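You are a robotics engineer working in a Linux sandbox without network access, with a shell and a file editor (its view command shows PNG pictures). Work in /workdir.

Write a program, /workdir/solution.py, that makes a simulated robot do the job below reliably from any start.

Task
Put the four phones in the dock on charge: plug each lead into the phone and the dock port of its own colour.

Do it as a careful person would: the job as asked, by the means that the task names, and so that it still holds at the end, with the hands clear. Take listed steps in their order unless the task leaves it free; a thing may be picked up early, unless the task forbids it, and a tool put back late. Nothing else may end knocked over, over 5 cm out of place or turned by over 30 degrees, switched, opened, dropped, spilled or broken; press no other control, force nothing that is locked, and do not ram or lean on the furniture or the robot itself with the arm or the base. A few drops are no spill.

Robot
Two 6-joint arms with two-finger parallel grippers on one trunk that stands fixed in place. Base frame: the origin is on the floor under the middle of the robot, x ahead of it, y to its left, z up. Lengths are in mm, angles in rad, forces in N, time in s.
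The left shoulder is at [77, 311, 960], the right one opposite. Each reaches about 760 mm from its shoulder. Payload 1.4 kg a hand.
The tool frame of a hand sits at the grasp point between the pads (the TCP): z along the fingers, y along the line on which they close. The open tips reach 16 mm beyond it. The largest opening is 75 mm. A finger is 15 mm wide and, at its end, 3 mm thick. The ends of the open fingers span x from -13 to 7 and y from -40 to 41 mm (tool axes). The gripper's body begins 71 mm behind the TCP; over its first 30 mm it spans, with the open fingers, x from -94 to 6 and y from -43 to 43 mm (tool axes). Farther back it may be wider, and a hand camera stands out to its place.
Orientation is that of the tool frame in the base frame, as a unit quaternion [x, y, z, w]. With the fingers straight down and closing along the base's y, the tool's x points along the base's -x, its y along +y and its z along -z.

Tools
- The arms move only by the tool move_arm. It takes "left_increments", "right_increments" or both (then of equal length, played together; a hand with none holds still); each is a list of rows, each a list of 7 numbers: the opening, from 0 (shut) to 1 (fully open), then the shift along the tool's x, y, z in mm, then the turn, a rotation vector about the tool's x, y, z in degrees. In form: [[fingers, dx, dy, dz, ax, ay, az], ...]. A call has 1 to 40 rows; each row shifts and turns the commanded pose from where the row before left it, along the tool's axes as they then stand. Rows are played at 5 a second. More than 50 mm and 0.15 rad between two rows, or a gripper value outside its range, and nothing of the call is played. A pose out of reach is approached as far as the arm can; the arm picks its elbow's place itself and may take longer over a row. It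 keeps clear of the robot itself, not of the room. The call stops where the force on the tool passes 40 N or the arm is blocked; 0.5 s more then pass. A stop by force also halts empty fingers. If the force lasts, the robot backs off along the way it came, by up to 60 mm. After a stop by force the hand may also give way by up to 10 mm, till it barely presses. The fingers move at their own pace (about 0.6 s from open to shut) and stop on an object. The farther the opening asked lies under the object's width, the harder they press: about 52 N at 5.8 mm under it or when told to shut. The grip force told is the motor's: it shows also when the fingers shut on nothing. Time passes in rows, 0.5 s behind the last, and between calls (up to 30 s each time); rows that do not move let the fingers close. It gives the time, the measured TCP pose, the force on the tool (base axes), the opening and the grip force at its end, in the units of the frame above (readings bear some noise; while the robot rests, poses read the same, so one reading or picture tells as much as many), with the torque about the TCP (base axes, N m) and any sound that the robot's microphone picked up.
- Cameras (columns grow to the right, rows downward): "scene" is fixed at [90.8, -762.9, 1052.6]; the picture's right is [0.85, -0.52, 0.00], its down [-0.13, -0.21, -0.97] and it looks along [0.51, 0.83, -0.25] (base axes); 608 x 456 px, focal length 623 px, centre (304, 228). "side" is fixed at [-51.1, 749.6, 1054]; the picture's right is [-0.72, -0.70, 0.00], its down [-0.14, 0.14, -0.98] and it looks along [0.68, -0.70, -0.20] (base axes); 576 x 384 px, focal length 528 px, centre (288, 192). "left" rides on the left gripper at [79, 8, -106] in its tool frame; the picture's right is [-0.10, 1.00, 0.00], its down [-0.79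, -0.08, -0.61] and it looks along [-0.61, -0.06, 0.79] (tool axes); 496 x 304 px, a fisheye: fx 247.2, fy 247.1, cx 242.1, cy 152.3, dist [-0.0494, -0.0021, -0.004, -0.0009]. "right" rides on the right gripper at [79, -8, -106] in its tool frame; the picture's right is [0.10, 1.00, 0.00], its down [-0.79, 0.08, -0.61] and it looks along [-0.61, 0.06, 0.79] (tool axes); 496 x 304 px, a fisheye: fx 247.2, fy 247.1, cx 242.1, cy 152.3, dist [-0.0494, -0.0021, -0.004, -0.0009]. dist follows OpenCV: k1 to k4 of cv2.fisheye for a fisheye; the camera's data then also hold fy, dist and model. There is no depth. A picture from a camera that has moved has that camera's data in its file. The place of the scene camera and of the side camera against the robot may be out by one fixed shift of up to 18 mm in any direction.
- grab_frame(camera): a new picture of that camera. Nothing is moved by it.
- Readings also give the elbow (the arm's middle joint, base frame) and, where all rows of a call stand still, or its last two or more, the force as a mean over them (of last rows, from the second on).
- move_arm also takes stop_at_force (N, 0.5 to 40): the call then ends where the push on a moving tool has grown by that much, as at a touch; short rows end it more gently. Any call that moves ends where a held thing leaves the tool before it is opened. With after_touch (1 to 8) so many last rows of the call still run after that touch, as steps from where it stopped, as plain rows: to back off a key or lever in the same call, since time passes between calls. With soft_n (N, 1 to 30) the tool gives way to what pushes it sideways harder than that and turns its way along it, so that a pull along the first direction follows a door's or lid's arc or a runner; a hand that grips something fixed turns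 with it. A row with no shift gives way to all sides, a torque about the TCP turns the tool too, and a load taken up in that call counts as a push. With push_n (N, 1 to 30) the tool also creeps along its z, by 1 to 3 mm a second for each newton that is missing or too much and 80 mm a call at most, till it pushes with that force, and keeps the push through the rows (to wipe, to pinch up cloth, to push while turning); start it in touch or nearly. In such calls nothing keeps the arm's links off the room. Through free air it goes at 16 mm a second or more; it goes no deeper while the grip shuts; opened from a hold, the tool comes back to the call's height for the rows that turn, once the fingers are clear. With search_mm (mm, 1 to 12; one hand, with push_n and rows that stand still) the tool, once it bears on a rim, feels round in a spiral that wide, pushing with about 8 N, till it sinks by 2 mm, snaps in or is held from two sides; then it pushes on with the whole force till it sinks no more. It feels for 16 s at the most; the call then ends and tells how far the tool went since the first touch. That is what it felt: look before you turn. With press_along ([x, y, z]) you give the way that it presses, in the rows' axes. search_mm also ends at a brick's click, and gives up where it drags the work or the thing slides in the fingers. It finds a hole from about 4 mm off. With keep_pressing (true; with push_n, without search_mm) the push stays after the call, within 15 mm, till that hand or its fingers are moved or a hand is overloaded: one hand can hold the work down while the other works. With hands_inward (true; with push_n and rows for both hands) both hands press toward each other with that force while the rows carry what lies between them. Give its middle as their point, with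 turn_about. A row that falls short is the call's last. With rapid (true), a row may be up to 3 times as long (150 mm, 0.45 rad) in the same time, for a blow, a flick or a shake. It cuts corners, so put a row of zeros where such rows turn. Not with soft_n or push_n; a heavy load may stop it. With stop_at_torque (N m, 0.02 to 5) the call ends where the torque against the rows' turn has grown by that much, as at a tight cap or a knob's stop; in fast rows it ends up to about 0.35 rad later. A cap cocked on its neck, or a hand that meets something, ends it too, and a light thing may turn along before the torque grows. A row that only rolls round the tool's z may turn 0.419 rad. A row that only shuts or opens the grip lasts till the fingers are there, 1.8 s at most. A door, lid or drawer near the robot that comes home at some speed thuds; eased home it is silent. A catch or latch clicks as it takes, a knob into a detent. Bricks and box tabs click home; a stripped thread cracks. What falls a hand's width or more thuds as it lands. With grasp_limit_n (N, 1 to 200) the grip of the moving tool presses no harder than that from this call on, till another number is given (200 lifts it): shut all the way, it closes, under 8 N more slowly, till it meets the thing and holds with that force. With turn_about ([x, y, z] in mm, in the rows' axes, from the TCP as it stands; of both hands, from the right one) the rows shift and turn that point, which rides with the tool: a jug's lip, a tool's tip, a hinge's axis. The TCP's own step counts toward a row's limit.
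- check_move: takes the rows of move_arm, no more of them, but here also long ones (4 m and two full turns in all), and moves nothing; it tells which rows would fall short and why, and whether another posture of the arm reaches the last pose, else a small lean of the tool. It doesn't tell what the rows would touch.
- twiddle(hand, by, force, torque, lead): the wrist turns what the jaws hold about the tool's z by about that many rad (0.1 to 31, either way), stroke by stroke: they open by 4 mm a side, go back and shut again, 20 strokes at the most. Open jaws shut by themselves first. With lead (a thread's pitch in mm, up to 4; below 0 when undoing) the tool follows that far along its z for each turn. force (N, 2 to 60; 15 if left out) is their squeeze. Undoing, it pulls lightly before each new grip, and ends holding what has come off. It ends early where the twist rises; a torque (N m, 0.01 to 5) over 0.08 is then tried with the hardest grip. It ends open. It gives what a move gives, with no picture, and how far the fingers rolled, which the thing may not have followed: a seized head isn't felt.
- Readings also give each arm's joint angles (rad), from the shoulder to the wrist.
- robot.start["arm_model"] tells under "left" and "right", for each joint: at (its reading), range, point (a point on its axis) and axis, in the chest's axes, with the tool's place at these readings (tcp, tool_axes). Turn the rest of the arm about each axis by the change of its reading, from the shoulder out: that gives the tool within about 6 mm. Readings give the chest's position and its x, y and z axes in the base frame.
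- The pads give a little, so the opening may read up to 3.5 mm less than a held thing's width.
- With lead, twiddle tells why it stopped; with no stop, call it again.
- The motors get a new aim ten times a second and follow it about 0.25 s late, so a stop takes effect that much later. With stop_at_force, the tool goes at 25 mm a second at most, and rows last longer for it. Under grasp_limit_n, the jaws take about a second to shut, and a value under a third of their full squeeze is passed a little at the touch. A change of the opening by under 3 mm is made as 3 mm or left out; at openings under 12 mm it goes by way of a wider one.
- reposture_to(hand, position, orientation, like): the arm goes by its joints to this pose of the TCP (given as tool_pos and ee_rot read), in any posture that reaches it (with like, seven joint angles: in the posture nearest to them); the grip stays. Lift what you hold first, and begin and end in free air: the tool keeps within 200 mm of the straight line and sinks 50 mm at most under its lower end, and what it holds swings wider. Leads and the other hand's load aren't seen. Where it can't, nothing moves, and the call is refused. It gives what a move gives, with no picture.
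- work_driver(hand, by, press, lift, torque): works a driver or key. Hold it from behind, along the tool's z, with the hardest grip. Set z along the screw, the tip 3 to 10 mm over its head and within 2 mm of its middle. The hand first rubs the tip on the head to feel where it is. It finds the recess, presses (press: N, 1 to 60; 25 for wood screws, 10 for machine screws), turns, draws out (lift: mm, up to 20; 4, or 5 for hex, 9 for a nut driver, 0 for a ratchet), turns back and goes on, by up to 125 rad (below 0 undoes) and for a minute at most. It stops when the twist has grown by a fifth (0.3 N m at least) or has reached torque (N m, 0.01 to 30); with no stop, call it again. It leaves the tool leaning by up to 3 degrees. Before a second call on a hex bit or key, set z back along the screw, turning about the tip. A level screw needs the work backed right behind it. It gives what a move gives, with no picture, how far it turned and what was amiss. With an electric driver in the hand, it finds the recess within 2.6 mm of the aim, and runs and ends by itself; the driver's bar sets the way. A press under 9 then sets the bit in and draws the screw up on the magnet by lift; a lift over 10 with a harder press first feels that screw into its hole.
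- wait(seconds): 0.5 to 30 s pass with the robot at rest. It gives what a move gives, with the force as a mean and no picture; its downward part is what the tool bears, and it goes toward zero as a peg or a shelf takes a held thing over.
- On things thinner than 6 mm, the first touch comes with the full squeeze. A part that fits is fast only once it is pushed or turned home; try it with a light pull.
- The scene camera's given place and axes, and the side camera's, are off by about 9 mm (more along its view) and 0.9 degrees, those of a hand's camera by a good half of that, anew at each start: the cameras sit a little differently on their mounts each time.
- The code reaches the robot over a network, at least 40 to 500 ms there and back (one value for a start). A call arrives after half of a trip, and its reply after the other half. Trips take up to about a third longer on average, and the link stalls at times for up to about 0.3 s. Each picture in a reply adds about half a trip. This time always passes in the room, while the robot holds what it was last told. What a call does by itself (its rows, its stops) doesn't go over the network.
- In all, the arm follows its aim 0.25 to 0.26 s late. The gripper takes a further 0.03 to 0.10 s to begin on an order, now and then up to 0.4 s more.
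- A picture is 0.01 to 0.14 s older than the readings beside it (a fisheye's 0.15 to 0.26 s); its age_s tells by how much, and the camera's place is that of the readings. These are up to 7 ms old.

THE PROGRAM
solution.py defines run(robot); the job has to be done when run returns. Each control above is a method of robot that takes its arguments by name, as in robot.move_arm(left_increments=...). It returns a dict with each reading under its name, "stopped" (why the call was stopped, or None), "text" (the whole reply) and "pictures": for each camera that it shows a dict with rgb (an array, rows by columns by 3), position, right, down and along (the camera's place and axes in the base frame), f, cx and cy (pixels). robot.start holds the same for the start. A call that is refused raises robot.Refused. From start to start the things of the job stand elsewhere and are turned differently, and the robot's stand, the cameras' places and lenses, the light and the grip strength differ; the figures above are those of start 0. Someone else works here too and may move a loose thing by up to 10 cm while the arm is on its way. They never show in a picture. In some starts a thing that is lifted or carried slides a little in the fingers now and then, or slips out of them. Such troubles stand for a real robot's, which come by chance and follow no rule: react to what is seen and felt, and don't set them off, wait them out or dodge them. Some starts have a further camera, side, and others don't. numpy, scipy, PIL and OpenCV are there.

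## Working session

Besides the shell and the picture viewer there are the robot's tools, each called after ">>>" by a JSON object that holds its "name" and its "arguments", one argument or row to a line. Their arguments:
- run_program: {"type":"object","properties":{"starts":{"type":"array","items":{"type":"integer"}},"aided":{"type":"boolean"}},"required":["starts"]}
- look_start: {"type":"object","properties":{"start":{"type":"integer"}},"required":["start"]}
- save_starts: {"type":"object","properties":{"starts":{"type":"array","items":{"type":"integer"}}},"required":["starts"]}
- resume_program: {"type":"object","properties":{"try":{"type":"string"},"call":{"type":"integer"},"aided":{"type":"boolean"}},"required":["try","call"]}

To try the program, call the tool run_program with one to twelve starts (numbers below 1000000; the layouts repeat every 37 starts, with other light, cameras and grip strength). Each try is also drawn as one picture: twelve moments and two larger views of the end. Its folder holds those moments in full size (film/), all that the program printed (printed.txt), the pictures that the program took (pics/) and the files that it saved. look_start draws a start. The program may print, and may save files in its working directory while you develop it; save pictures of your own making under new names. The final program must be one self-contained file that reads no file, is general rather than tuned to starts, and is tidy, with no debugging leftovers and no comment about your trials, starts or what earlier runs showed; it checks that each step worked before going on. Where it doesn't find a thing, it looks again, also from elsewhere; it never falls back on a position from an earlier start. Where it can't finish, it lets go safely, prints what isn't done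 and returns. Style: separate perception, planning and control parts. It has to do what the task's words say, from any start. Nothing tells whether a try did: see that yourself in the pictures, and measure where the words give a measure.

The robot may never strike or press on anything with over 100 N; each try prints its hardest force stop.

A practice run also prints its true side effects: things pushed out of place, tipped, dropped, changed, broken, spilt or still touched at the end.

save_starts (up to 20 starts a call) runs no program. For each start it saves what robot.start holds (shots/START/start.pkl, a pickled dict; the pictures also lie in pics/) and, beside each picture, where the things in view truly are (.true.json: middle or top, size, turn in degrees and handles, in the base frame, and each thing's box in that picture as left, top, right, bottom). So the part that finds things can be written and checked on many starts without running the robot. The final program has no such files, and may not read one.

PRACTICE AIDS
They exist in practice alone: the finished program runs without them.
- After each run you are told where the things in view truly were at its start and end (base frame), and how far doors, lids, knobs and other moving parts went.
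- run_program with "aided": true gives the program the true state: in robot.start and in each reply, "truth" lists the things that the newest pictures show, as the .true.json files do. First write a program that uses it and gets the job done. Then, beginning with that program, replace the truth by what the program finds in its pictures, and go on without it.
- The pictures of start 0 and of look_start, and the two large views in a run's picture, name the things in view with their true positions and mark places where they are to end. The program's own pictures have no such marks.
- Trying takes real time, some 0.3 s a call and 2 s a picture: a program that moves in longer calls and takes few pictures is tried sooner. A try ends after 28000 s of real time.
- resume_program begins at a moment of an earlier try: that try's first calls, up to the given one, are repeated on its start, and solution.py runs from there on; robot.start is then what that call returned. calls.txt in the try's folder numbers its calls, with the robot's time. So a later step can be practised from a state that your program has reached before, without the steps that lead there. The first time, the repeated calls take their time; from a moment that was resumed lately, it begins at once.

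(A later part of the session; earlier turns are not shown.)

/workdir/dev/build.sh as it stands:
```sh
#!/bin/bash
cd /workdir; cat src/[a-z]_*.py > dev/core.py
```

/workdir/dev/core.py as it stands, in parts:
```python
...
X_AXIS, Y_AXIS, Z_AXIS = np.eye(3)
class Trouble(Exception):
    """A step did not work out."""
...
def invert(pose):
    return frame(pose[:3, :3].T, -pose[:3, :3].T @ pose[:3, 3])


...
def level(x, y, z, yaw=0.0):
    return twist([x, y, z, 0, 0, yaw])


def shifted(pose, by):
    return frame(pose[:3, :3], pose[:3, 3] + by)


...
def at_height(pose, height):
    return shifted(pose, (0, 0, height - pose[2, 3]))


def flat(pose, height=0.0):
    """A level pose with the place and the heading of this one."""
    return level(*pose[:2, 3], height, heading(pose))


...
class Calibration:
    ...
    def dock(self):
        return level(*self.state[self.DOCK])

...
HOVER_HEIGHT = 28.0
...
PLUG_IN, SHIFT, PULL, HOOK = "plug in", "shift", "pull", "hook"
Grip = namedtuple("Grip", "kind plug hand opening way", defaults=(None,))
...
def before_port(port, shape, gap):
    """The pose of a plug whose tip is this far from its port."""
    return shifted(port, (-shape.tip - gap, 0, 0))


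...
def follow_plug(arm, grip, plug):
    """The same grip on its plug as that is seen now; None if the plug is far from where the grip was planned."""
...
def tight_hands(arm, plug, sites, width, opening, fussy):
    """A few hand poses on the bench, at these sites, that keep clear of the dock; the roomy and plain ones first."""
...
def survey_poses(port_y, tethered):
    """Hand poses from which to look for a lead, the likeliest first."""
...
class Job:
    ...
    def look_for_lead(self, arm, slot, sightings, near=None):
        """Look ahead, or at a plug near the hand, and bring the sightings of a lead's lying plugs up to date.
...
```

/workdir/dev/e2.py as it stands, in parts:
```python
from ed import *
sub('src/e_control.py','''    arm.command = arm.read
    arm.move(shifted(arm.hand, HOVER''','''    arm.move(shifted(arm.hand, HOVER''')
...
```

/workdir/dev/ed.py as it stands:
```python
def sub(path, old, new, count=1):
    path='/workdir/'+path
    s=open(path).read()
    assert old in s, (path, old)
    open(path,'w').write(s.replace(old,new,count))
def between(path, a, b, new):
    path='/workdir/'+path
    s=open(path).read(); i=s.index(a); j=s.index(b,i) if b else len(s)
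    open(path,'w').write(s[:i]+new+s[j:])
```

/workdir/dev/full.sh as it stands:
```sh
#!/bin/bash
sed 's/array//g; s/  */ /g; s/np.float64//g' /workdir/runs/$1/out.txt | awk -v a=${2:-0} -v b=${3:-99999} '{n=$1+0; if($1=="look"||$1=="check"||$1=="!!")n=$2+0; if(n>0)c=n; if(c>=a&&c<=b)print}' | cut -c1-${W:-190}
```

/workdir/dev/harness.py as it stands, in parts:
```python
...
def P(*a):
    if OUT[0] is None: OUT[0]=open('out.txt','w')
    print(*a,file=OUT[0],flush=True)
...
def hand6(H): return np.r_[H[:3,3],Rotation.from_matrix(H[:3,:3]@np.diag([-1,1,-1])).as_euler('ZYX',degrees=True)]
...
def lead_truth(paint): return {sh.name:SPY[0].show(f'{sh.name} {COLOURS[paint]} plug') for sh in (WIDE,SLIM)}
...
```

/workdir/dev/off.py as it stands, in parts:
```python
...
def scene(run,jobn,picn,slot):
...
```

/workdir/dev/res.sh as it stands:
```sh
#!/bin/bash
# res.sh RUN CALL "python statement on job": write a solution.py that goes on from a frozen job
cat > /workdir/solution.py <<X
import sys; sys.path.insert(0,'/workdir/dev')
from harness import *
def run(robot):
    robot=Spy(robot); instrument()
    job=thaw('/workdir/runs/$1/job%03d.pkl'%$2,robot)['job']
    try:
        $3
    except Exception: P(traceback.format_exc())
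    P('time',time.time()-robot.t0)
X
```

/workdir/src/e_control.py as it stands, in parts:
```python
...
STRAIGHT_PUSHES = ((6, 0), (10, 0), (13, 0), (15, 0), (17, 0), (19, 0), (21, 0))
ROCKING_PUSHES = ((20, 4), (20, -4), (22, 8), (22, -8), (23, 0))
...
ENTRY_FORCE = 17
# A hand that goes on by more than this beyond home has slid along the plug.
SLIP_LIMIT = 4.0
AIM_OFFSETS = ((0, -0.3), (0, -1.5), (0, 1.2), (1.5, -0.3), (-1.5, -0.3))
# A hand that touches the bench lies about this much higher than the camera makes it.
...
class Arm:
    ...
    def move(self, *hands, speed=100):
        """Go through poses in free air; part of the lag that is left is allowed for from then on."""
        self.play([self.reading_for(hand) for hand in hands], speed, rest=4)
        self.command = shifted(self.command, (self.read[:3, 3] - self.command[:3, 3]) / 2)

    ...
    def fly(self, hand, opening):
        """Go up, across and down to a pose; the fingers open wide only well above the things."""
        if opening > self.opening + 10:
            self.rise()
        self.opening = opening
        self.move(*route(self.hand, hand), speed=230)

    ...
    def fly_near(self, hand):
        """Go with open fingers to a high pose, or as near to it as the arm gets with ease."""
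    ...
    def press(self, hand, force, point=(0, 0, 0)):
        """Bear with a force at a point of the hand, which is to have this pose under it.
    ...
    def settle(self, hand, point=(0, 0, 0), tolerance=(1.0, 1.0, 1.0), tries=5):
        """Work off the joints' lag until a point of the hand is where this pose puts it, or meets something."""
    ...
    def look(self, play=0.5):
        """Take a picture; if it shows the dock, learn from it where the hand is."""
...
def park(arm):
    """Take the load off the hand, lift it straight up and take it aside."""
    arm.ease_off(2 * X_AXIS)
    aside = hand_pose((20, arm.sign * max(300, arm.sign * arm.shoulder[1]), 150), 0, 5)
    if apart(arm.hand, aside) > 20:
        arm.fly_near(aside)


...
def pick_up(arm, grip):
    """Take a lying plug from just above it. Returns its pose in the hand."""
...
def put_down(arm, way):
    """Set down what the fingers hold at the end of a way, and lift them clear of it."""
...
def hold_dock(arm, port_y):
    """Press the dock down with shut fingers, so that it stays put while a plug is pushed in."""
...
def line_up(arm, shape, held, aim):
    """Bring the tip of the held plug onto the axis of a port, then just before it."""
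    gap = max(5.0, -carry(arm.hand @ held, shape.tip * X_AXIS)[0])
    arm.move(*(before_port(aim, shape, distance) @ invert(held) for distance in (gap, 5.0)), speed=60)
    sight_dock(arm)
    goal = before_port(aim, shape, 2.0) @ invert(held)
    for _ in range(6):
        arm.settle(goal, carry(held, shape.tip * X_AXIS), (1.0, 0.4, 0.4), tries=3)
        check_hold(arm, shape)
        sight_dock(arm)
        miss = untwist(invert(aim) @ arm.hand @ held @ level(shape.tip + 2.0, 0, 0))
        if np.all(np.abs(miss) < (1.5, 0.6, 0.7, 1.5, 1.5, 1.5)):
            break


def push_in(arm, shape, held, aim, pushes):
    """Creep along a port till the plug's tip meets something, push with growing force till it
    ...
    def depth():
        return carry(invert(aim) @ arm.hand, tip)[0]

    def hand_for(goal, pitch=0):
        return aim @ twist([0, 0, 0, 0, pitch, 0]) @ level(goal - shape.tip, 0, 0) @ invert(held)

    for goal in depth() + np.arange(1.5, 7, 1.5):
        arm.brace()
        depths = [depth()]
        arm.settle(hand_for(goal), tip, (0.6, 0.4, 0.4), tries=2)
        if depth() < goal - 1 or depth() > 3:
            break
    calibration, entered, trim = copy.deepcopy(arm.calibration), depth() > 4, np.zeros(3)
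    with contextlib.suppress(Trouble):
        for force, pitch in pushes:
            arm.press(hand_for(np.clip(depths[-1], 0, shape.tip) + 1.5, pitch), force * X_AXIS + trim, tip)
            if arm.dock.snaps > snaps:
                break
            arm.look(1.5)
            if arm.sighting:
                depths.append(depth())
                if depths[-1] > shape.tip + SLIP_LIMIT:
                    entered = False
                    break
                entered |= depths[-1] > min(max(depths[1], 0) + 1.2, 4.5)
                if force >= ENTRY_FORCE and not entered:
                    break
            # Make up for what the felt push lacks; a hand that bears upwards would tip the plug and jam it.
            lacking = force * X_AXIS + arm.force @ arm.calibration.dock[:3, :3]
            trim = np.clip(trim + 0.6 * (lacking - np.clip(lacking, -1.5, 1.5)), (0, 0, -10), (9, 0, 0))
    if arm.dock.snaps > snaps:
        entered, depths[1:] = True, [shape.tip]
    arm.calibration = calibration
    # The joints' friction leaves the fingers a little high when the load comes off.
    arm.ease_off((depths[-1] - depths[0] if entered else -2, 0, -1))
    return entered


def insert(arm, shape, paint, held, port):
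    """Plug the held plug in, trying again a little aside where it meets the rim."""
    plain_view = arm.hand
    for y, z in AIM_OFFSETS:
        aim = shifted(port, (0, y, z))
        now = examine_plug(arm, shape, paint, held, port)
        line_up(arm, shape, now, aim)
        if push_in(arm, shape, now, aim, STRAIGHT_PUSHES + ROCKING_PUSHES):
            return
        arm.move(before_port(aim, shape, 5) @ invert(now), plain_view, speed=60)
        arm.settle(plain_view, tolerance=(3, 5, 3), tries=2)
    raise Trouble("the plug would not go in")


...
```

```bash
cd /workdir/dev; cat > q2.py <<'E'
import glob,re,numpy as np
num=r'-?\d+\.?\d*'
rows=[]
for f in sorted(glob.glob('../runs/03[1-6]_*/out.txt')):
    cur=None
    for l in open(f):
        if 'lined up' in l:
            v=[float(x) for x in re.findall(num,l.split('lined up')[1])]; cur=dict(run=f.split('/')[2],n=int(l.split()[0]),x=v[0],line=l.split('lined up')[1].strip().replace('array',''),tips=[],snap=0)
        elif cur and ' tip ' in l: cur['tips'].append(float(re.findall(num,l.split('tip')[1])[0]))
        elif cur and 'snap' in l: cur['snap']=1
        elif cur and ' pushed ' in l: cur['ok']='True' in l; rows.append(cur); cur=None
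print(len(rows),np.percentile([r['x'] for r in rows if r['ok']],[0,1,5,50,95,100]))
print(np.percentile([r['tips'][0] for r in rows if r['ok'] and r['tips']],[0,1,5,50,95,100]))
for r in rows:
    if not r['ok'] or r['x']<-3.1 or not r['snap']: print(r['run'],r['n'],r['ok'],r['snap'],re.sub(' +',' ',r['line']),r['tips'][:12])
E
python3 q2.py
```

```text
399 [-4.7 -3.4 -3.  -2.  -1.2 -0.8]
[-1.9   -1.106  0.07   1.8    3.76   5.9  ]
031_start36 442 True 1 [-4.7 0.5 -1.7 0.2 0.5 0.1] (162, 0.9) [-15.4 4. 11. ] (([-19., -40., 47.]), 0, 97) [-1.9, -1.5]
031_start7 292 True 0 [-1.9 -0.4 -0.7 -0.2 -0.1 0.1] (92, 0.83) [-0.4 -0.1 -1.2] (([-27., 165., 22.]), 0, 90) [3.3, 4.6, 4.8, 6.5, 14.1, 32.1, 24.3, 29.2]
032_start28 81 True 0 [-1.9 0.3 -0.3 0.2 0.2 0.3] (245, 0.88) [-0.2 0.5 1.3] (([-22., 42., 50.]), -1, 91) [1.0, 1.7, 3.2, 3.8, 6.7, 6.9, 6.8, 6.8, 7.0, 6.7, 6.9, 6.9]
032_start28 567 True 1 [-3.2 -0.3 -0.5 0.1 0.2 -0.2] (114, 0.9) [ 2.7 4.4 -2.6] (([ -23., -125., 50.]), 1, 90) [1.2, 1.9, 3.1]
033_start14 659 True 1 [-3.5 0.4 -1.2 0.6 0.4 0.2] (61, 1.0) [ 0.6 0. -0.2] (([ -26., -164., 21.]), 1, 89) [3.0, 5.4]
033_start31 430 True 1 [-3.4 -0.2 0.6 0.2 0.3 -0.1] (157, 0.88) [-6.9 -4. 4.6] (([-22., -42., 51.]), 0, 91) [-0.6, 1.2]
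033_start33 549 True 1 [-3.4 0.3 0.3 0.3 0.3 -0.2] (116, 0.91) [-6.5 -2.6 4.9] (([ -22., -122., 50.]), 0, 91) [-1.2, 1.0]
034_start25 265 True 0 [-1.4 -0.1 -0.1 -0.1 0.1 0.2] (92, 0.94) [-2.2 0.1 1.6] (([-26., 163., 22.]), 0, 90) [1.3, 3.0, 3.1, 4.6, 5.0, 9.6, 38.3, 38.6, 39.8, 46.1, 47.1, 45.1]
036_start41 236 False 0 [-4.2 0.7 -1.4 -0.1 0.6 0.2] (157, 0.94) [-11.8 2.9 -0.7] (([-19., 83., 18.]), -1, 101) [-4.1, -4.0]
036_start41 275 False 0 [-6.5 0.1 -2.1 -0.4 0.9 0.1] (154, 0.91) [-12. 2.5 0.4] (([-21., 83., 15.]), -1, 88) []
036_start41 308 True 1 [-3.2 0.2 -0.2 -0.1 0.3 0.1] (156, 0.93) [-11.2 2.7 0.5] (([-17., 82., 21.]), -1, 92) []
036_start43 216 True 1 [-3.4 0.2 -0.5 0.1 -0.1 -0.1] (205, 0.9) [ 0.3 -1.4 -1.6] (([-23., 123., 50.]), 0, 91) [0.5, 1.9, 2.4]
036_start45 342 True 1 [-3.4 0.6 -0.3 0.5 -0.3 0.1] (96, 0.94) [-0.8 3. 2.5] (([-22., -82., 21.]), 1, 92) [-1.1, 0.5, 1.4]
036_start46 473 False 0 [-1.7 -0.5 -0. -0.1 -0.1 -0.1] (63, 0.94) [-2.2 -0.8 1.2] (([ -27., -164., 23.]), -1, 90) [2.4, 2.1, 1.8, 1.9, 1.8]
036_start49 275 True 0 [-2.5 0.4 -0.2 -0.1 0.1 -0.4] (94, 0.89) [-0.9 -0.6 -0.5] (([-27., 164., 22.]), 0, 90) [4.2, 5.8, 6.1, 6.1, 8.5, 10.1, 10.0, 9.9, 9.9, 8.2, 10.3, 10.6]
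```

```bash
cd /workdir/dev; W=150 bash full.sh 034_start25 255 296; cat > ../solution.py <<'E'
import numpy as np
from scipy.spatial.transform import Rotation as R
def run(robot):
    r=robot.start
    for i in range(9):
        d=R.from_quat(r['left_ee_rot']).as_matrix().T@np.array([-6,0,0.])
        r=robot.move_arm(left_increments=[[0,*d.tolist(),0,0,0]]+[[0]*7]*2)
        print(r['left_tool_pos'],r['left_force'],[l for l in r['text'].split('\n') if 'heard' in l])
E
```

```text
259 hold [ 42.8 -168. 42.2 27.6 -33.2 -0.1] [-2.7 -2.3 25.7]
 260 in hand [-0.2 -0.5 0. ] (([-38., 206., 22.]), 1, 90)
 265 lined up [-1.4 -0.1 -0.1 -0.1 0.1 0.2] (92, 0.94) [-2.2 0.1 1.6] (([-26., 163., 22.]), 0, 90)
 267 tip~ [ 0.3 0.2 -0.7] F [-2.1 -1. 1.6]
 269 tip~ [ 0.4 -0.7 -0.2] F [-4.3 -0.3 1.5]
 271 tip [ 1.3 -0.9 0.3 0.1 0. 0.1] F [-6.2 -0.7 -5.1] (([-23., 163., 22.]), 1, 90)
 273 tip [ 3. -0.6 0. 0.1 0.1 0.1] F [-8.6 -0.8 -2.6] (([-22., 163., 22.]), 1, 90)
 275 tip [ 3.1 -0.4 0.1 0.2 0.3 0. ] F [-9. -0.6 -4.7] (([-21., 163., 22.]), 1, 90)
 277 tip [ 4.6 -0.3 -0.1 -0.1 0.3 0.1] F [-17.6 -1.1 -1.1] (([-20., 163., 22.]), 0, 90)
 279 tip [ 5. -0.4 0. 0.1 0.4 -0. ] F [-16. -0.5 -0.6] (([-19., 163., 22.]), 1, 90)
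 281 tip [ 9.6 0.3 0. 0. -0.4 -0.5] F [-10.4 -1.5 -3.7] (([-14., 165., 23.]), 1, 88)
 look 283 left [ 10. 168. 28. -1. -36. 2.] [0. 0. 0. 0. 0. 0.] None
 283 tip [38.3 4.1 12.1 -0.1 -6.2 1. ] F [ -6.7 2.5 -16.6] (([ 13., 171., 30.]), 1, 92)
 look 285 left [ 10. 168. 25. -1. -32. 1.] [0. 0. 0. 0. 0. 0.] None
 285 tip [38.6 4.5 7.4 0.1 -2.2 1. ] F [ -6.8 1.6 -16.8] (([ 13., 172., 27.]), 1, 87)
 look 287 left [ 12. 168. 26. -1. -40. 1.] [0. 0. 0. 0. 0. 0.] None
 287 tip [ 39.8 4.4 12.4 0.2 -10.3 0.9] F [ 3.2 1.7 -20.6] (([ 14., 171., 27.]), 1, 95)
 look 289 left [ 17. 170. 27. -1. -29. 2.] [0. 0. 0. 0. 0. 0.] None
 289 tip [46.1 6. 8.2 0. 0.8 1.2] F [ -7.1 2.5 -16.2] (([ 20., 173., 27.]), 1, 83)
 look 291 left [ 20. 170. 33. -2. -47. 3.] [0. 0. 0. 0. 0. 0.] None
 291 tip [ 47.1 5.3 22.8 -0.4 -16.6 1.6] F [ 3.8 2.8 -19.3] (([ 20., 173., 33.]), 1, 96)
 look 293 left [ 17. 170. 31. -1. -38. 2.] [0. 0. 0. 0. 0. 0.] None
 293 tip [45.1 6.1 15.6 0. -7.6 1.3] F [ -1.6 0.6 -17.2] (([ 19., 173., 30.]), 1, 86)
 294 pushed True [ 6.3 1.8 -8.7] (([ 2., 168., 24.]), 2, 83)
```

>>> {"name": "resume_program", "arguments": {
  "try": "036_start49",
  "call": 308
}}

```text
start 49: the program ran to its end; ended at 463 s after 9 calls; force stops 0; side effects: ch dock is still touched; ch yellow lead a is still touched; ch purple is still touched; ch green is still touched; picture: runs/037_start49/film.png
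truly, at the start (base frame, mm): yellow lead middle [420.0, 440.0, 722.0]; wide yellow plug middle [506.0, 459.0, 724.0], turned -91.0 degrees; slim yellow plug middle [505.0, 417.0, 724.0], turned -91.0 degrees; purple lead middle [389.0, 298.0, 722.0]; wide purple plug middle [476.0, 309.0, 724.0], turned -96.0 degrees; slim purple plug middle [472.0, 268.0, 724.0], turned -96.0 degrees; green lead middle [438.0, -190.0, 722.0]; wide green plug middle [525.0, -174.0, 724.0], turned -93.0 degrees; slim green plug middle [523.0, -216.0, 724.0], turned -93.0 degrees; orange lead middle [404.0, -342.0, 722.0]; wide orange plug middle [480.0, -298.0, 724.0], turned -74.0 degrees; slim orange plug middle [492.0, -338.0, 724.0], turned -74.0 degrees; orange phone middle [494.0, -67.0, 771.0], turned -89.0 degrees; green phone middle [492.0, 15.0, 771.0], turned -89.0 degrees; yellow phone middle [488.0, 179.0, 771.0], turned -89.0 degrees; purple phone middle [490.0, 97.0, 771.0], turned -89.0 degrees
truly, at the end (base frame, mm): yellow lead middle [305.0, 178.0, 746.0]; wide yellow plug middle [355.0, 221.0, 739.0], turned -88.0 degrees; slim yellow plug middle [410.0, 178.0, 771.0], turned -89.0 degrees; purple lead middle [327.0, 114.0, 743.0]; wide purple plug middle [410.0, 138.0, 742.0], turned -89.0 degrees; slim purple plug middle [411.0, 98.0, 771.0], turned -89.0 degrees; green lead middle [438.0, -190.0, 722.0]; wide green plug middle [525.0, -174.0, 724.0], turned -93.0 degrees; slim green plug middle [523.0, -216.0, 724.0], turned -93.0 degrees; orange lead middle [404.0, -342.0, 722.0]; wide orange plug middle [480.0, -298.0, 724.0], turned -74.0 degrees; slim orange plug middle [492.0, -338.0, 724.0], turned -74.0 degrees; green phone middle [494.0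, 15.0, 771.0], turned -89.0 degrees; charging dock middle [497.0, 56.0, 748.0], turned -89.0 degrees; purple phone middle [493.0, 98.0, 771.0], turned -89.0 degrees; orange phone middle [495.0, -67.0, 771.0], turned -89.0 degrees
[400.0, 216.1, 756.3] [7.9, 0.0, -9.0] []
[392.1, 216.2, 756.4] [2.0, -0.1, -2.3] ['heard: pop']
[382.5, 216.0, 754.9] [2.2, 0.2, -2.0] []
[375.1, 216.6, 756.0] [2.1, 0.7, -2.4] []
[369.6, 217.4, 754.8] [1.6, 0.5, -1.9] []
[364.0, 216.3, 754.4] [1.3, 0.6, -1.5] []
[357.5, 216.8, 754.2] [2.6, -1.2, -1.3] []
[351.6, 217.9, 753.9] [1.8, 0.1, -1.4] []
[346.1, 217.7, 753.8] [1.1, 0.2, -1.3] []
```

```bash
cd /workdir/dev; cat > e5.py <<'E'
from ed import *
sub('src/e_control.py','''# A hand that goes on by more than this beyond home has slid along the plug.
SLIP_LIMIT = 4.0
''','''# A hand that is seen this far beyond home has slid along the plug; one that is only felt so far beyond it drives the dock away.
SLIP_LIMIT, GIVE_LIMIT = 4.0, 12.0
''')
sub('src/e_control.py','''    """Bring the tip of the held plug onto the axis of a port, then just before it."""''','''    """Bring the tip of the held plug onto the axis of a port, then just before it.

    Returns False if it meets the dock too early, as a plug does that has slid forward in the fingers.
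    """''')
sub('src/e_control.py','''1.5, 1.5, 1.5)):
            break
''','''1.5, 1.5, 1.5)):
            break
    return miss[0] > -2
''')
between('src/e_control.py','        for force, pitch in pushes:','            # Make up for','''        for force, pitch in pushes:
            if pitch and depths[-1] > shape.tip - 0.7:
                break
            arm.press(hand_for(np.clip(depths[-1], 0, shape.tip) + 1.5, pitch), force * X_AXIS + trim, tip)
            if arm.dock.snaps > snaps:
                break
            arm.look(1.5)
            if arm.sighting or depth() > shape.tip + GIVE_LIMIT:
                depths.append(depth())
                if depths[-1] > shape.tip + SLIP_LIMIT:
                    entered &= not arm.sighting
                    break
                entered |= depths[-1] > min(max(depths[1], 0) + 1.2, 4.5)
                if force >= ENTRY_FORCE and not entered:
                    break
''')
between('src/e_control.py','        line_up(arm, shape, now, aim)\n','    raise Trouble("the plug would not go in")','''        if not line_up(arm, shape, now, aim):
            arm.move(before_port(aim, shape, 10) @ invert(now), plain_view, speed=60)
            break
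        if push_in(arm, shape, now, aim, STRAIGHT_PUSHES + ROCKING_PUSHES):
            return
        arm.move(before_port(aim, shape, 5) @ invert(now), plain_view, speed=60)
        arm.settle(plain_view, tolerance=(3, 5, 3), tries=2)
''')
E
python3 e5.py; bash build.sh; cat > x15.py <<'E'
from harness import *
def go(job,robot,shape,goal,hold=True,step=20):
    arm=job.right; slot=2
    s=[]
    arm.fly_near(survey_poses(-82,False)[0]); known=job.look_for_lead(arm,slot,s)
    plug=known[shape]
    lying=flat(plug.pose,shape.height/2)
    hand=next(tight_hands(arm,plug,[flat(lying@level(4-shape.length,0,0))],shape.width,shape.width+9,False))
    grip=Grip(SHIFT,plug,hand,shape.width+9,[hand])
    arm.fly(shifted(hand,HOVER_HEIGHT*Z_AXIS),grip.opening)
    known=job.look_for_lead(arm,slot,s,plug); grip=follow_plug(arm,grip,known.get(shape))
    held=core.pick_up(arm,grip)
    if hold: core.hold_dock(job.left,-82)
    start=at_height(arm.hand,14); arm.move(start)
    d=np.r_[goal,0]-np.r_[start[:2,3],0]; n=int(np.linalg.norm(d)/step)
    for i in range(1,n+1):
        arm.move(shifted(start,d*i/n)); arm.look(); robot.grab_frame(camera='scene')
        P(robot.n,hand6(arm.hand).round(0),arm.force,lead_truth(2),robot.T['charging dock']['centre'],robot.T['charging dock']['yaw'],arm.width)
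    core.put_down(arm,[arm.hand,at_height(arm.hand,0)])
    park(job.left)
    arm.fly_near(survey_poses(-82,False)[0]); known=job.look_for_lead(arm,slot,s)
E
bash res.sh 033_start15 474 "import x15; x15.go(job,robot,SLIM,(60,-400))"
```

```text
(no output)
```

>>> {"name": "resume_program", "arguments": {
  "try": "033_start15",
  "call": 474,
  "aided": true
}}

```text
start 15: the program ran to its end; ended at 569 s after 80 calls; force stops 1, the hardest at 40 N; side effects: none; picture: runs/038_start15/film.png
truly, at the start (base frame, mm): yellow lead middle [374.0, 391.0, 722.0]; wide yellow plug middle [443.0, 445.0, 724.0], turned -66.0 degrees; slim yellow plug middle [461.0, 407.0, 724.0], turned -66.0 degrees; purple lead middle [339.0, 300.0, 722.0]; wide purple plug middle [419.0, 336.0, 724.0], turned -80.0 degrees; slim purple plug middle [427.0, 295.0, 724.0], turned -80.0 degrees; green lead middle [479.0, -146.0, 722.0]; wide green plug middle [567.0, -138.0, 724.0], turned -99.0 degrees; slim green plug middle [561.0, -180.0, 724.0], turned -99.0 degrees; orange lead middle [358.0, -246.0, 722.0]; wide orange plug middle [443.0, -269.0, 724.0], turned -119.0 degrees; slim orange plug middle [422.0, -306.0, 724.0], turned -119.0 degrees; yellow phone middle [414.0, 170.0, 771.0], turned -90.0 degrees; purple phone middle [414.0, 88.0, 771.0], turned -90.0 degrees; orange phone middle [414.0, -75.0, 772.0], turned -90.0 degrees; green phone middle [414.0, 6.0, 772.0], turned -90.0 degrees
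truly, at the end (base frame, mm): yellow lead middle [259.0, 175.0, 742.0]; wide yellow plug middle [341.0, 199.0, 742.0], turned -87.0 degrees; slim yellow plug middle [344.0, 158.0, 771.0], turned -87.0 degrees; purple lead middle [264.0, 91.0, 741.0]; wide purple plug middle [346.0, 117.0, 742.0], turned -87.0 degrees; slim purple plug middle [348.0, 77.0, 771.0], turned -87.0 degrees; green lead middle [504.0, -192.0, 722.0]; wide green plug middle [592.0, -143.0, 724.0], turned -102.0 degrees; slim green plug middle [518.0, -319.0, 725.0], turned -120.0 degrees; orange lead middle [358.0, -246.0, 722.0]; wide orange plug middle [443.0, -269.0, 724.0], turned -119.0 degrees; slim orange plug middle [422.0, -306.0, 724.0], turned -119.0 degrees; orange phone middle [439.0, -82.0, 772.0], turned -87.0 degrees; yellow phone middle [426.0, 163.0, 771.0], turned -87.0 degrees; microfibre cloth middle [597.0, -277.0, 723.0], its own corners [[665.0, -344.0, 723.0], [661.0, -214.0, 725.0], [531.0, -213.0, 723.0], [537.0, -341.0, 723.0]], 100% lying open; curing lamp key middle [595.0, 340.0, 784.0], slid to -0.0 (shut 0.0, open 2.0)
truly, parts that move: curing lamp key slides from 0 (shut) to 2 (open) mm: -0 at the start, -0 to -0 on the way, -0 at the end
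```

```bash
cd /workdir/dev; W=250 bash full.sh 038_start15 | grep -v look | tail -28; ls ../runs/038_start15/pics | tail -12 | tr '\n' ' '; python3 - <<'E'
import cv2,glob,numpy as np
fs=sorted(glob.glob('/workdir/runs/038_start15/pics/*scene.png'))
ims=[cv2.resize(cv2.imread(f)[170:420,230:608],None,fx=1.6,fy=1.6) for f in (fs[1],fs[len(fs)//2],fs[-2],fs[-1])]
cv2.imwrite('/workdir/v/a.png',np.vstack([np.hstack(ims[:2]),np.hstack(ims[2:])]))
E
```

```text
 477 plugs green [('wide', ([ 226., -210., 4., -21.]), 0.85, 384), ('slim', ([ 193., -244., 4., -4.]), 0.88, 357)]
 480 plugs green [('slim', ([ 192., -244., 2., -6.]), 0.74, 171)]
 487 touch [ 170.1 -241.9 -2.6 -6.4 -17.8 -0.4] aim [ 170.8 -241.7] [-7.1 -2.4 7.2]
 495 touch [ 172.1 -241.2 -2.2 -6.1 -17.8 -0.1] aim [ 172.7 -241.6] [-5.7 -1.1 4.9]
497 picked slim w 11.8 [ 0.6 -0.9 -0.2] (0.79, 0.79)
504 hold [67.2 83.5 50. -0.1 -9.9 0.9] [ 0. 1.3 24.8]
508 [ 159. -259. 14. -6. -18. -0.] [ 4.4 1.5 -1.5] {'wide': (([ 212., -205., 4.]), -24, 90), 'slim': (([ 164., -258., 19.]), -6, 90)} [443.0, 44.0, 749.0] -84.0 11.8
511 [ 147. -276. 15. -6. -18. -0.] [ 3.7 0.2 -1.1] {'wide': (([ 212., -205., 4.]), -24, 90), 'slim': (([ 152., -275., 20.]), -6, 90)} [443.0, 44.0, 749.0] -84.0 11.8
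514 [ 132. -293. 13. -7. -17. 0.] [ 3.4 1.8 -0.9] {'wide': (([ 212., -205., 4.]), -24, 90), 'slim': (([ 137., -290., 18.]), -6, 90)} [443.0, 44.0, 749.0] -84.0 11.8
517 [ 119. -305. 13. -7. -17. 1.] [ 2.3 2.7 -1.3] {'wide': (([ 212., -205., 4.]), -24, 90), 'slim': (([ 124., -302., 18.]), -6, 89)} [443.0, 44.0, 749.0] -84.0 11.8
520 [ 105. -315. 13. -8. -16. 4.] [ 1.5 6.4 -2.2] {'wide': (([ 212., -205., 4.]), -24, 90), 'slim': (([ 110., -311., 18.]), -6, 88)} [443.0, 44.0, 749.0] -84.0 11.8
523 [ 97. -330. 14. -9. -16. 7.] [ 1.5 9.2 -2.7] {'wide': (([ 212., -205., 4.]), -24, 90), 'slim': (([ 101., -324., 19.]), -6, 88)} [443.0, 44.0, 749.0] -84.0 11.8
526 [ 90. -349. 16. -9. -17. 9.] [ 0.6 10.7 -1.9] {'wide': (([ 212., -204., 4.]), -24, 90), 'slim': (([ 94., -341., 21.]), -6, 89)} [443.0, 43.0, 749.0] -84.0 11.8
529 [ 85. -362. 18. -11. -18. 13.] [ 6.2 16. -3.3] {'wide': (([ 216., -200., 4.]), -23, 90), 'slim': (([ 97., -352., 24.]), -5, 91)} [442.0, 43.0, 749.0] -85.0 11.8
532 [ 73. -372. 20. -12. -19. 18.] [ 4.9 24. -4.6] {'wide': (([ 217., -194., 4.]), -17, 90), 'slim': (([ 96., -357., 27.]), -3, 92)} [438.0, 41.0, 749.0] -86.0 11.8
 542 touch [ 73. -372.3 -1.1 -12.3 -18.3 18. ] aim [ 73.4 -372.1] [-0.8 18.2 6.8]
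544 put down [ 73.4 -372.1 0. -11.8 -18.9 17.9]
 554 plugs green [('wide', ([ 233., -198., 4., -15.]), 0.88, 383), ('slim', ([ 146., -375., 4., -32.]), 0.85, 323)]
time 78.92213153839111
570_scene.json 570_scene.png 572_right.json 572_right.png 573_scene.json 573_scene.png 575_right.json 575_right.png 576_scene.json 576_scene.png 599_right.json 599_right.png 
```

View /workdir/v/a.png

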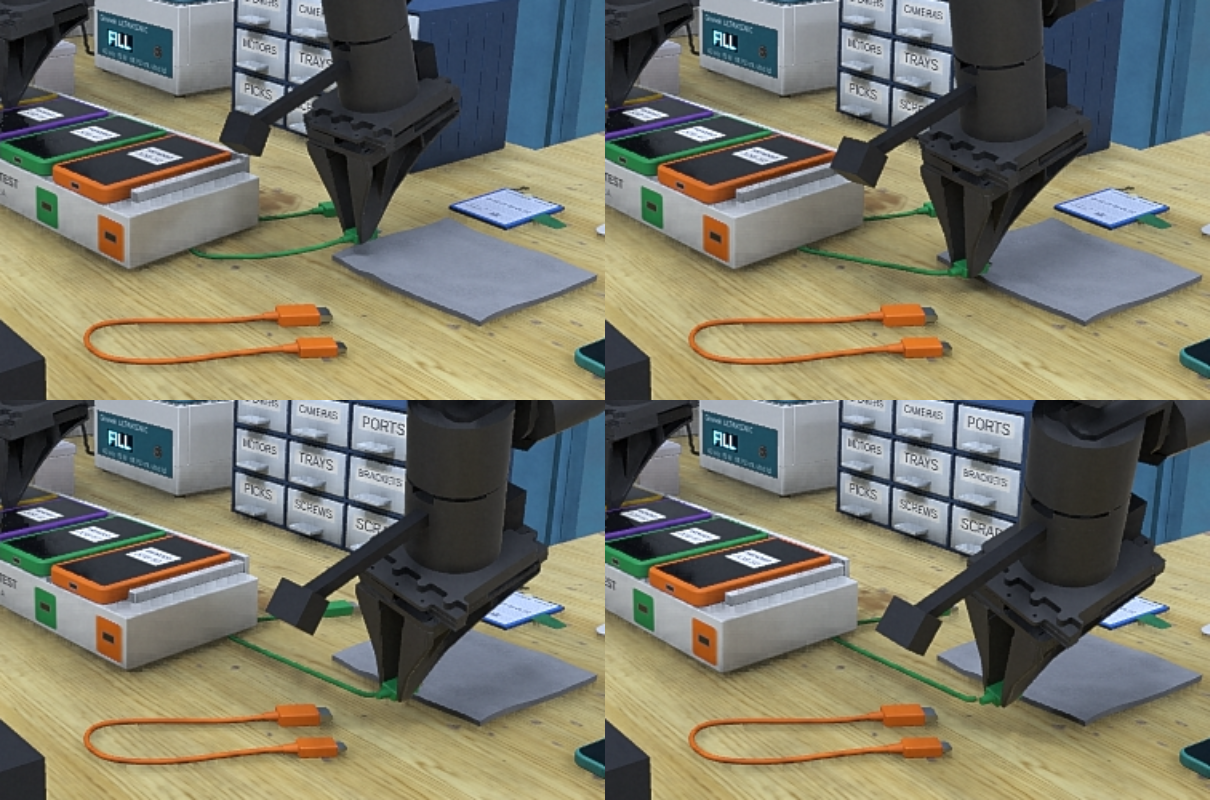

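```bash
cd /workdir/dev; sed -i 's/core.hold_dock(job.left,-82)/core.hold_dock(job.left,0)/; s/at_height(arm.hand,14)/at_height(arm.hand,25)/' x15.py; bash res.sh 033_start15 474 "import x15; x15.go(job,robot,SLIM,(150,-460),step=15)"
```

```text
(no output)
```

>>> {"name": "resume_program", "arguments": {
  "try": "033_start15",
  "call": 474,
  "aided": true
}}

```text
start 15: the program ran to its end; ended at 561 s after 78 calls; force stops 0; side effects: none; picture: runs/039_start15/film.png
truly, at the start (base frame, mm): yellow lead middle [374.0, 391.0, 722.0]; wide yellow plug middle [443.0, 445.0, 724.0], turned -66.0 degrees; slim yellow plug middle [461.0, 407.0, 724.0], turned -66.0 degrees; purple lead middle [339.0, 300.0, 722.0]; wide purple plug middle [419.0, 336.0, 724.0], turned -80.0 degrees; slim purple plug middle [427.0, 295.0, 724.0], turned -80.0 degrees; green lead middle [479.0, -146.0, 722.0]; wide green plug middle [567.0, -138.0, 724.0], turned -99.0 degrees; slim green plug middle [561.0, -180.0, 724.0], turned -99.0 degrees; orange lead middle [358.0, -246.0, 722.0]; wide orange plug middle [443.0, -269.0, 724.0], turned -119.0 degrees; slim orange plug middle [422.0, -306.0, 724.0], turned -119.0 degrees; yellow phone middle [414.0, 170.0, 771.0], turned -90.0 degrees; purple phone middle [414.0, 88.0, 771.0], turned -90.0 degrees; orange phone middle [414.0, -75.0, 772.0], turned -90.0 degrees; green phone middle [414.0, 6.0, 772.0], turned -90.0 degrees
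truly, at the end (base frame, mm): yellow lead middle [286.0, 97.0, 742.0]; wide yellow plug middle [369.0, 119.0, 742.0], turned -88.0 degrees; slim yellow plug middle [370.0, 79.0, 771.0], turned -88.0 degrees; purple lead middle [289.0, 12.0, 740.0]; wide purple plug middle [372.0, 36.0, 742.0], turned -88.0 degrees; slim purple plug middle [373.0, -3.0, 771.0], turned -88.0 degrees; green lead middle [530.0, -284.0, 723.0]; wide green plug middle [561.0, -142.0, 725.0], turned -31.0 degrees; slim green plug middle [567.0, -423.0, 732.0], turned -125.0 degrees; orange lead middle [358.0, -246.0, 722.0]; wide orange plug middle [443.0, -269.0, 724.0], turned -119.0 degrees; slim orange plug middle [422.0, -306.0, 724.0], turned -119.0 degrees; red phone middle [615.0, -550.0, 724.0], turned 98.0 degrees; teal phone middle [617.0, -444.0, 724.0], turned 89.0 degrees; yellow phone middle [452.0, 81.0, 771.0], turned -88.0 degrees; green circuit board middle [575.0, 230.0, 721.0], turned 85.0 degrees
```

```bash
cd /workdir/dev; W=250 bash full.sh 039_start15 | grep -v look | tail -22;  python3 - <<'E'
import cv2,glob,numpy as np
fs=sorted(glob.glob('/workdir/runs/039_start15/pics/*scene.png'))
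ims=[cv2.resize(cv2.imread(f)[170:420,230:608],None,fx=1.3,fy=1.3) for f in fs[-9:]]
cv2.imwrite('/workdir/v/a.png',np.vstack([np.hstack(ims[i:i+3]) for i in (0,3,6)]))
E
```

```text
 core.put_down(arm,[arm.hand,at_height(arm.hand,0)])
 ~~~~~~~~~~~~~^^^^^^^^^^^^^^^^^^^^^^^^^^^^^^^^^^^^^^
 File "/workdir/dev/harness.py", line 62, in g
 try: r=f(*a,**k)
 ~^^^^^^^^
 File "/workdir/dev/core.py", line 1418, in put_down
 touch_bench(arm, way[-1])
 ~~~~~~~~~~~^^^^^^^^^^^^^^
 File "/workdir/dev/harness.py", line 62, in g
 try: r=f(*a,**k)
 ~^^^^^^^^
 File "/workdir/dev/core.py", line 1350, in touch_bench
 arm.move(above, speed=60)
 ~~~~~~~~^^^^^^^^^^^^^^^^^
 File "/workdir/dev/core.py", line 1195, in move
 self.play([self.reading_for(hand) for hand in hands], speed, rest=4)
 ~~~~~~~~~^^^^^^^^^^^^^^^^^^^^^^^^^^^^^^^^^^^^^^^^^^^^^^^^^^^^^^^^^^^
 File "/workdir/dev/core.py", line 1189, in play
 raise Trouble(f"the {self.side} arm was held up")
core.Trouble: the right arm was held up

time 78.64752340316772
```

```bash
cd /workdir; ls; wc -l src/*.py; ls dev; ls -d */ | head; ls tries 2>/dev/null | tail -5
```

```text
bak
dev
pics
runs
shots
solution.py
src
start0
v
  149 src/a_head.py
  488 src/b_perception.py
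  142 src/c_model.py
  327 src/d_planning.py
  462 src/e_control.py
  274 src/f_job.py
 1842 total
__pycache__
build.sh
core.py
core_old.py
crop.py
dbg.py
docks.pkl
e1.py
e2.py
e3.py
e4.py
e5.py
ed.py
ev.pkl
ev.py
evshow.py
exp1.py
exp_push.py
fit.py
full.sh
harness.py
hues.pkl
hues.py
kin.py
lay.py
lay2.py
log.sh
mkset.py
mont.py
off.py
old_core.py
old_perception1.py
probe2.py
q1.py
q2.py
r1.py
r2.py
r3.py
r4.py
r5.py
r6.py
r7.py
r8.py
r9.py
res.sh
s.sh
set.pkl
sheet.py
shots.py
stub_main.py
stub_ready.py
sum.sh
summ.py
t1.py
t10.py
t11.py
t12.py
t13.py
t14.py
t15.py
t16.py
t17.py
t18.py
t19.py
t2.py
t3.py
t4.py
t5.py
t6.py
t7.py
t8.py
t9.py
truths.pkl
u1.py
u10.py
u11.py
u2.pkl
u2.py
u3.py
u4.py
u5.py
u6.py
u7.py
u8.py
u9.py
vis.py
w1.py
w2.py
w3.py
w4.py
w6.py
w7.py
w8.py
w9.py
x1.py
x15.py
x2.py
x3.py
x4.py
xlib.py
bak/
dev/
pics/
runs/
shots/
src/
start0/
v/
```

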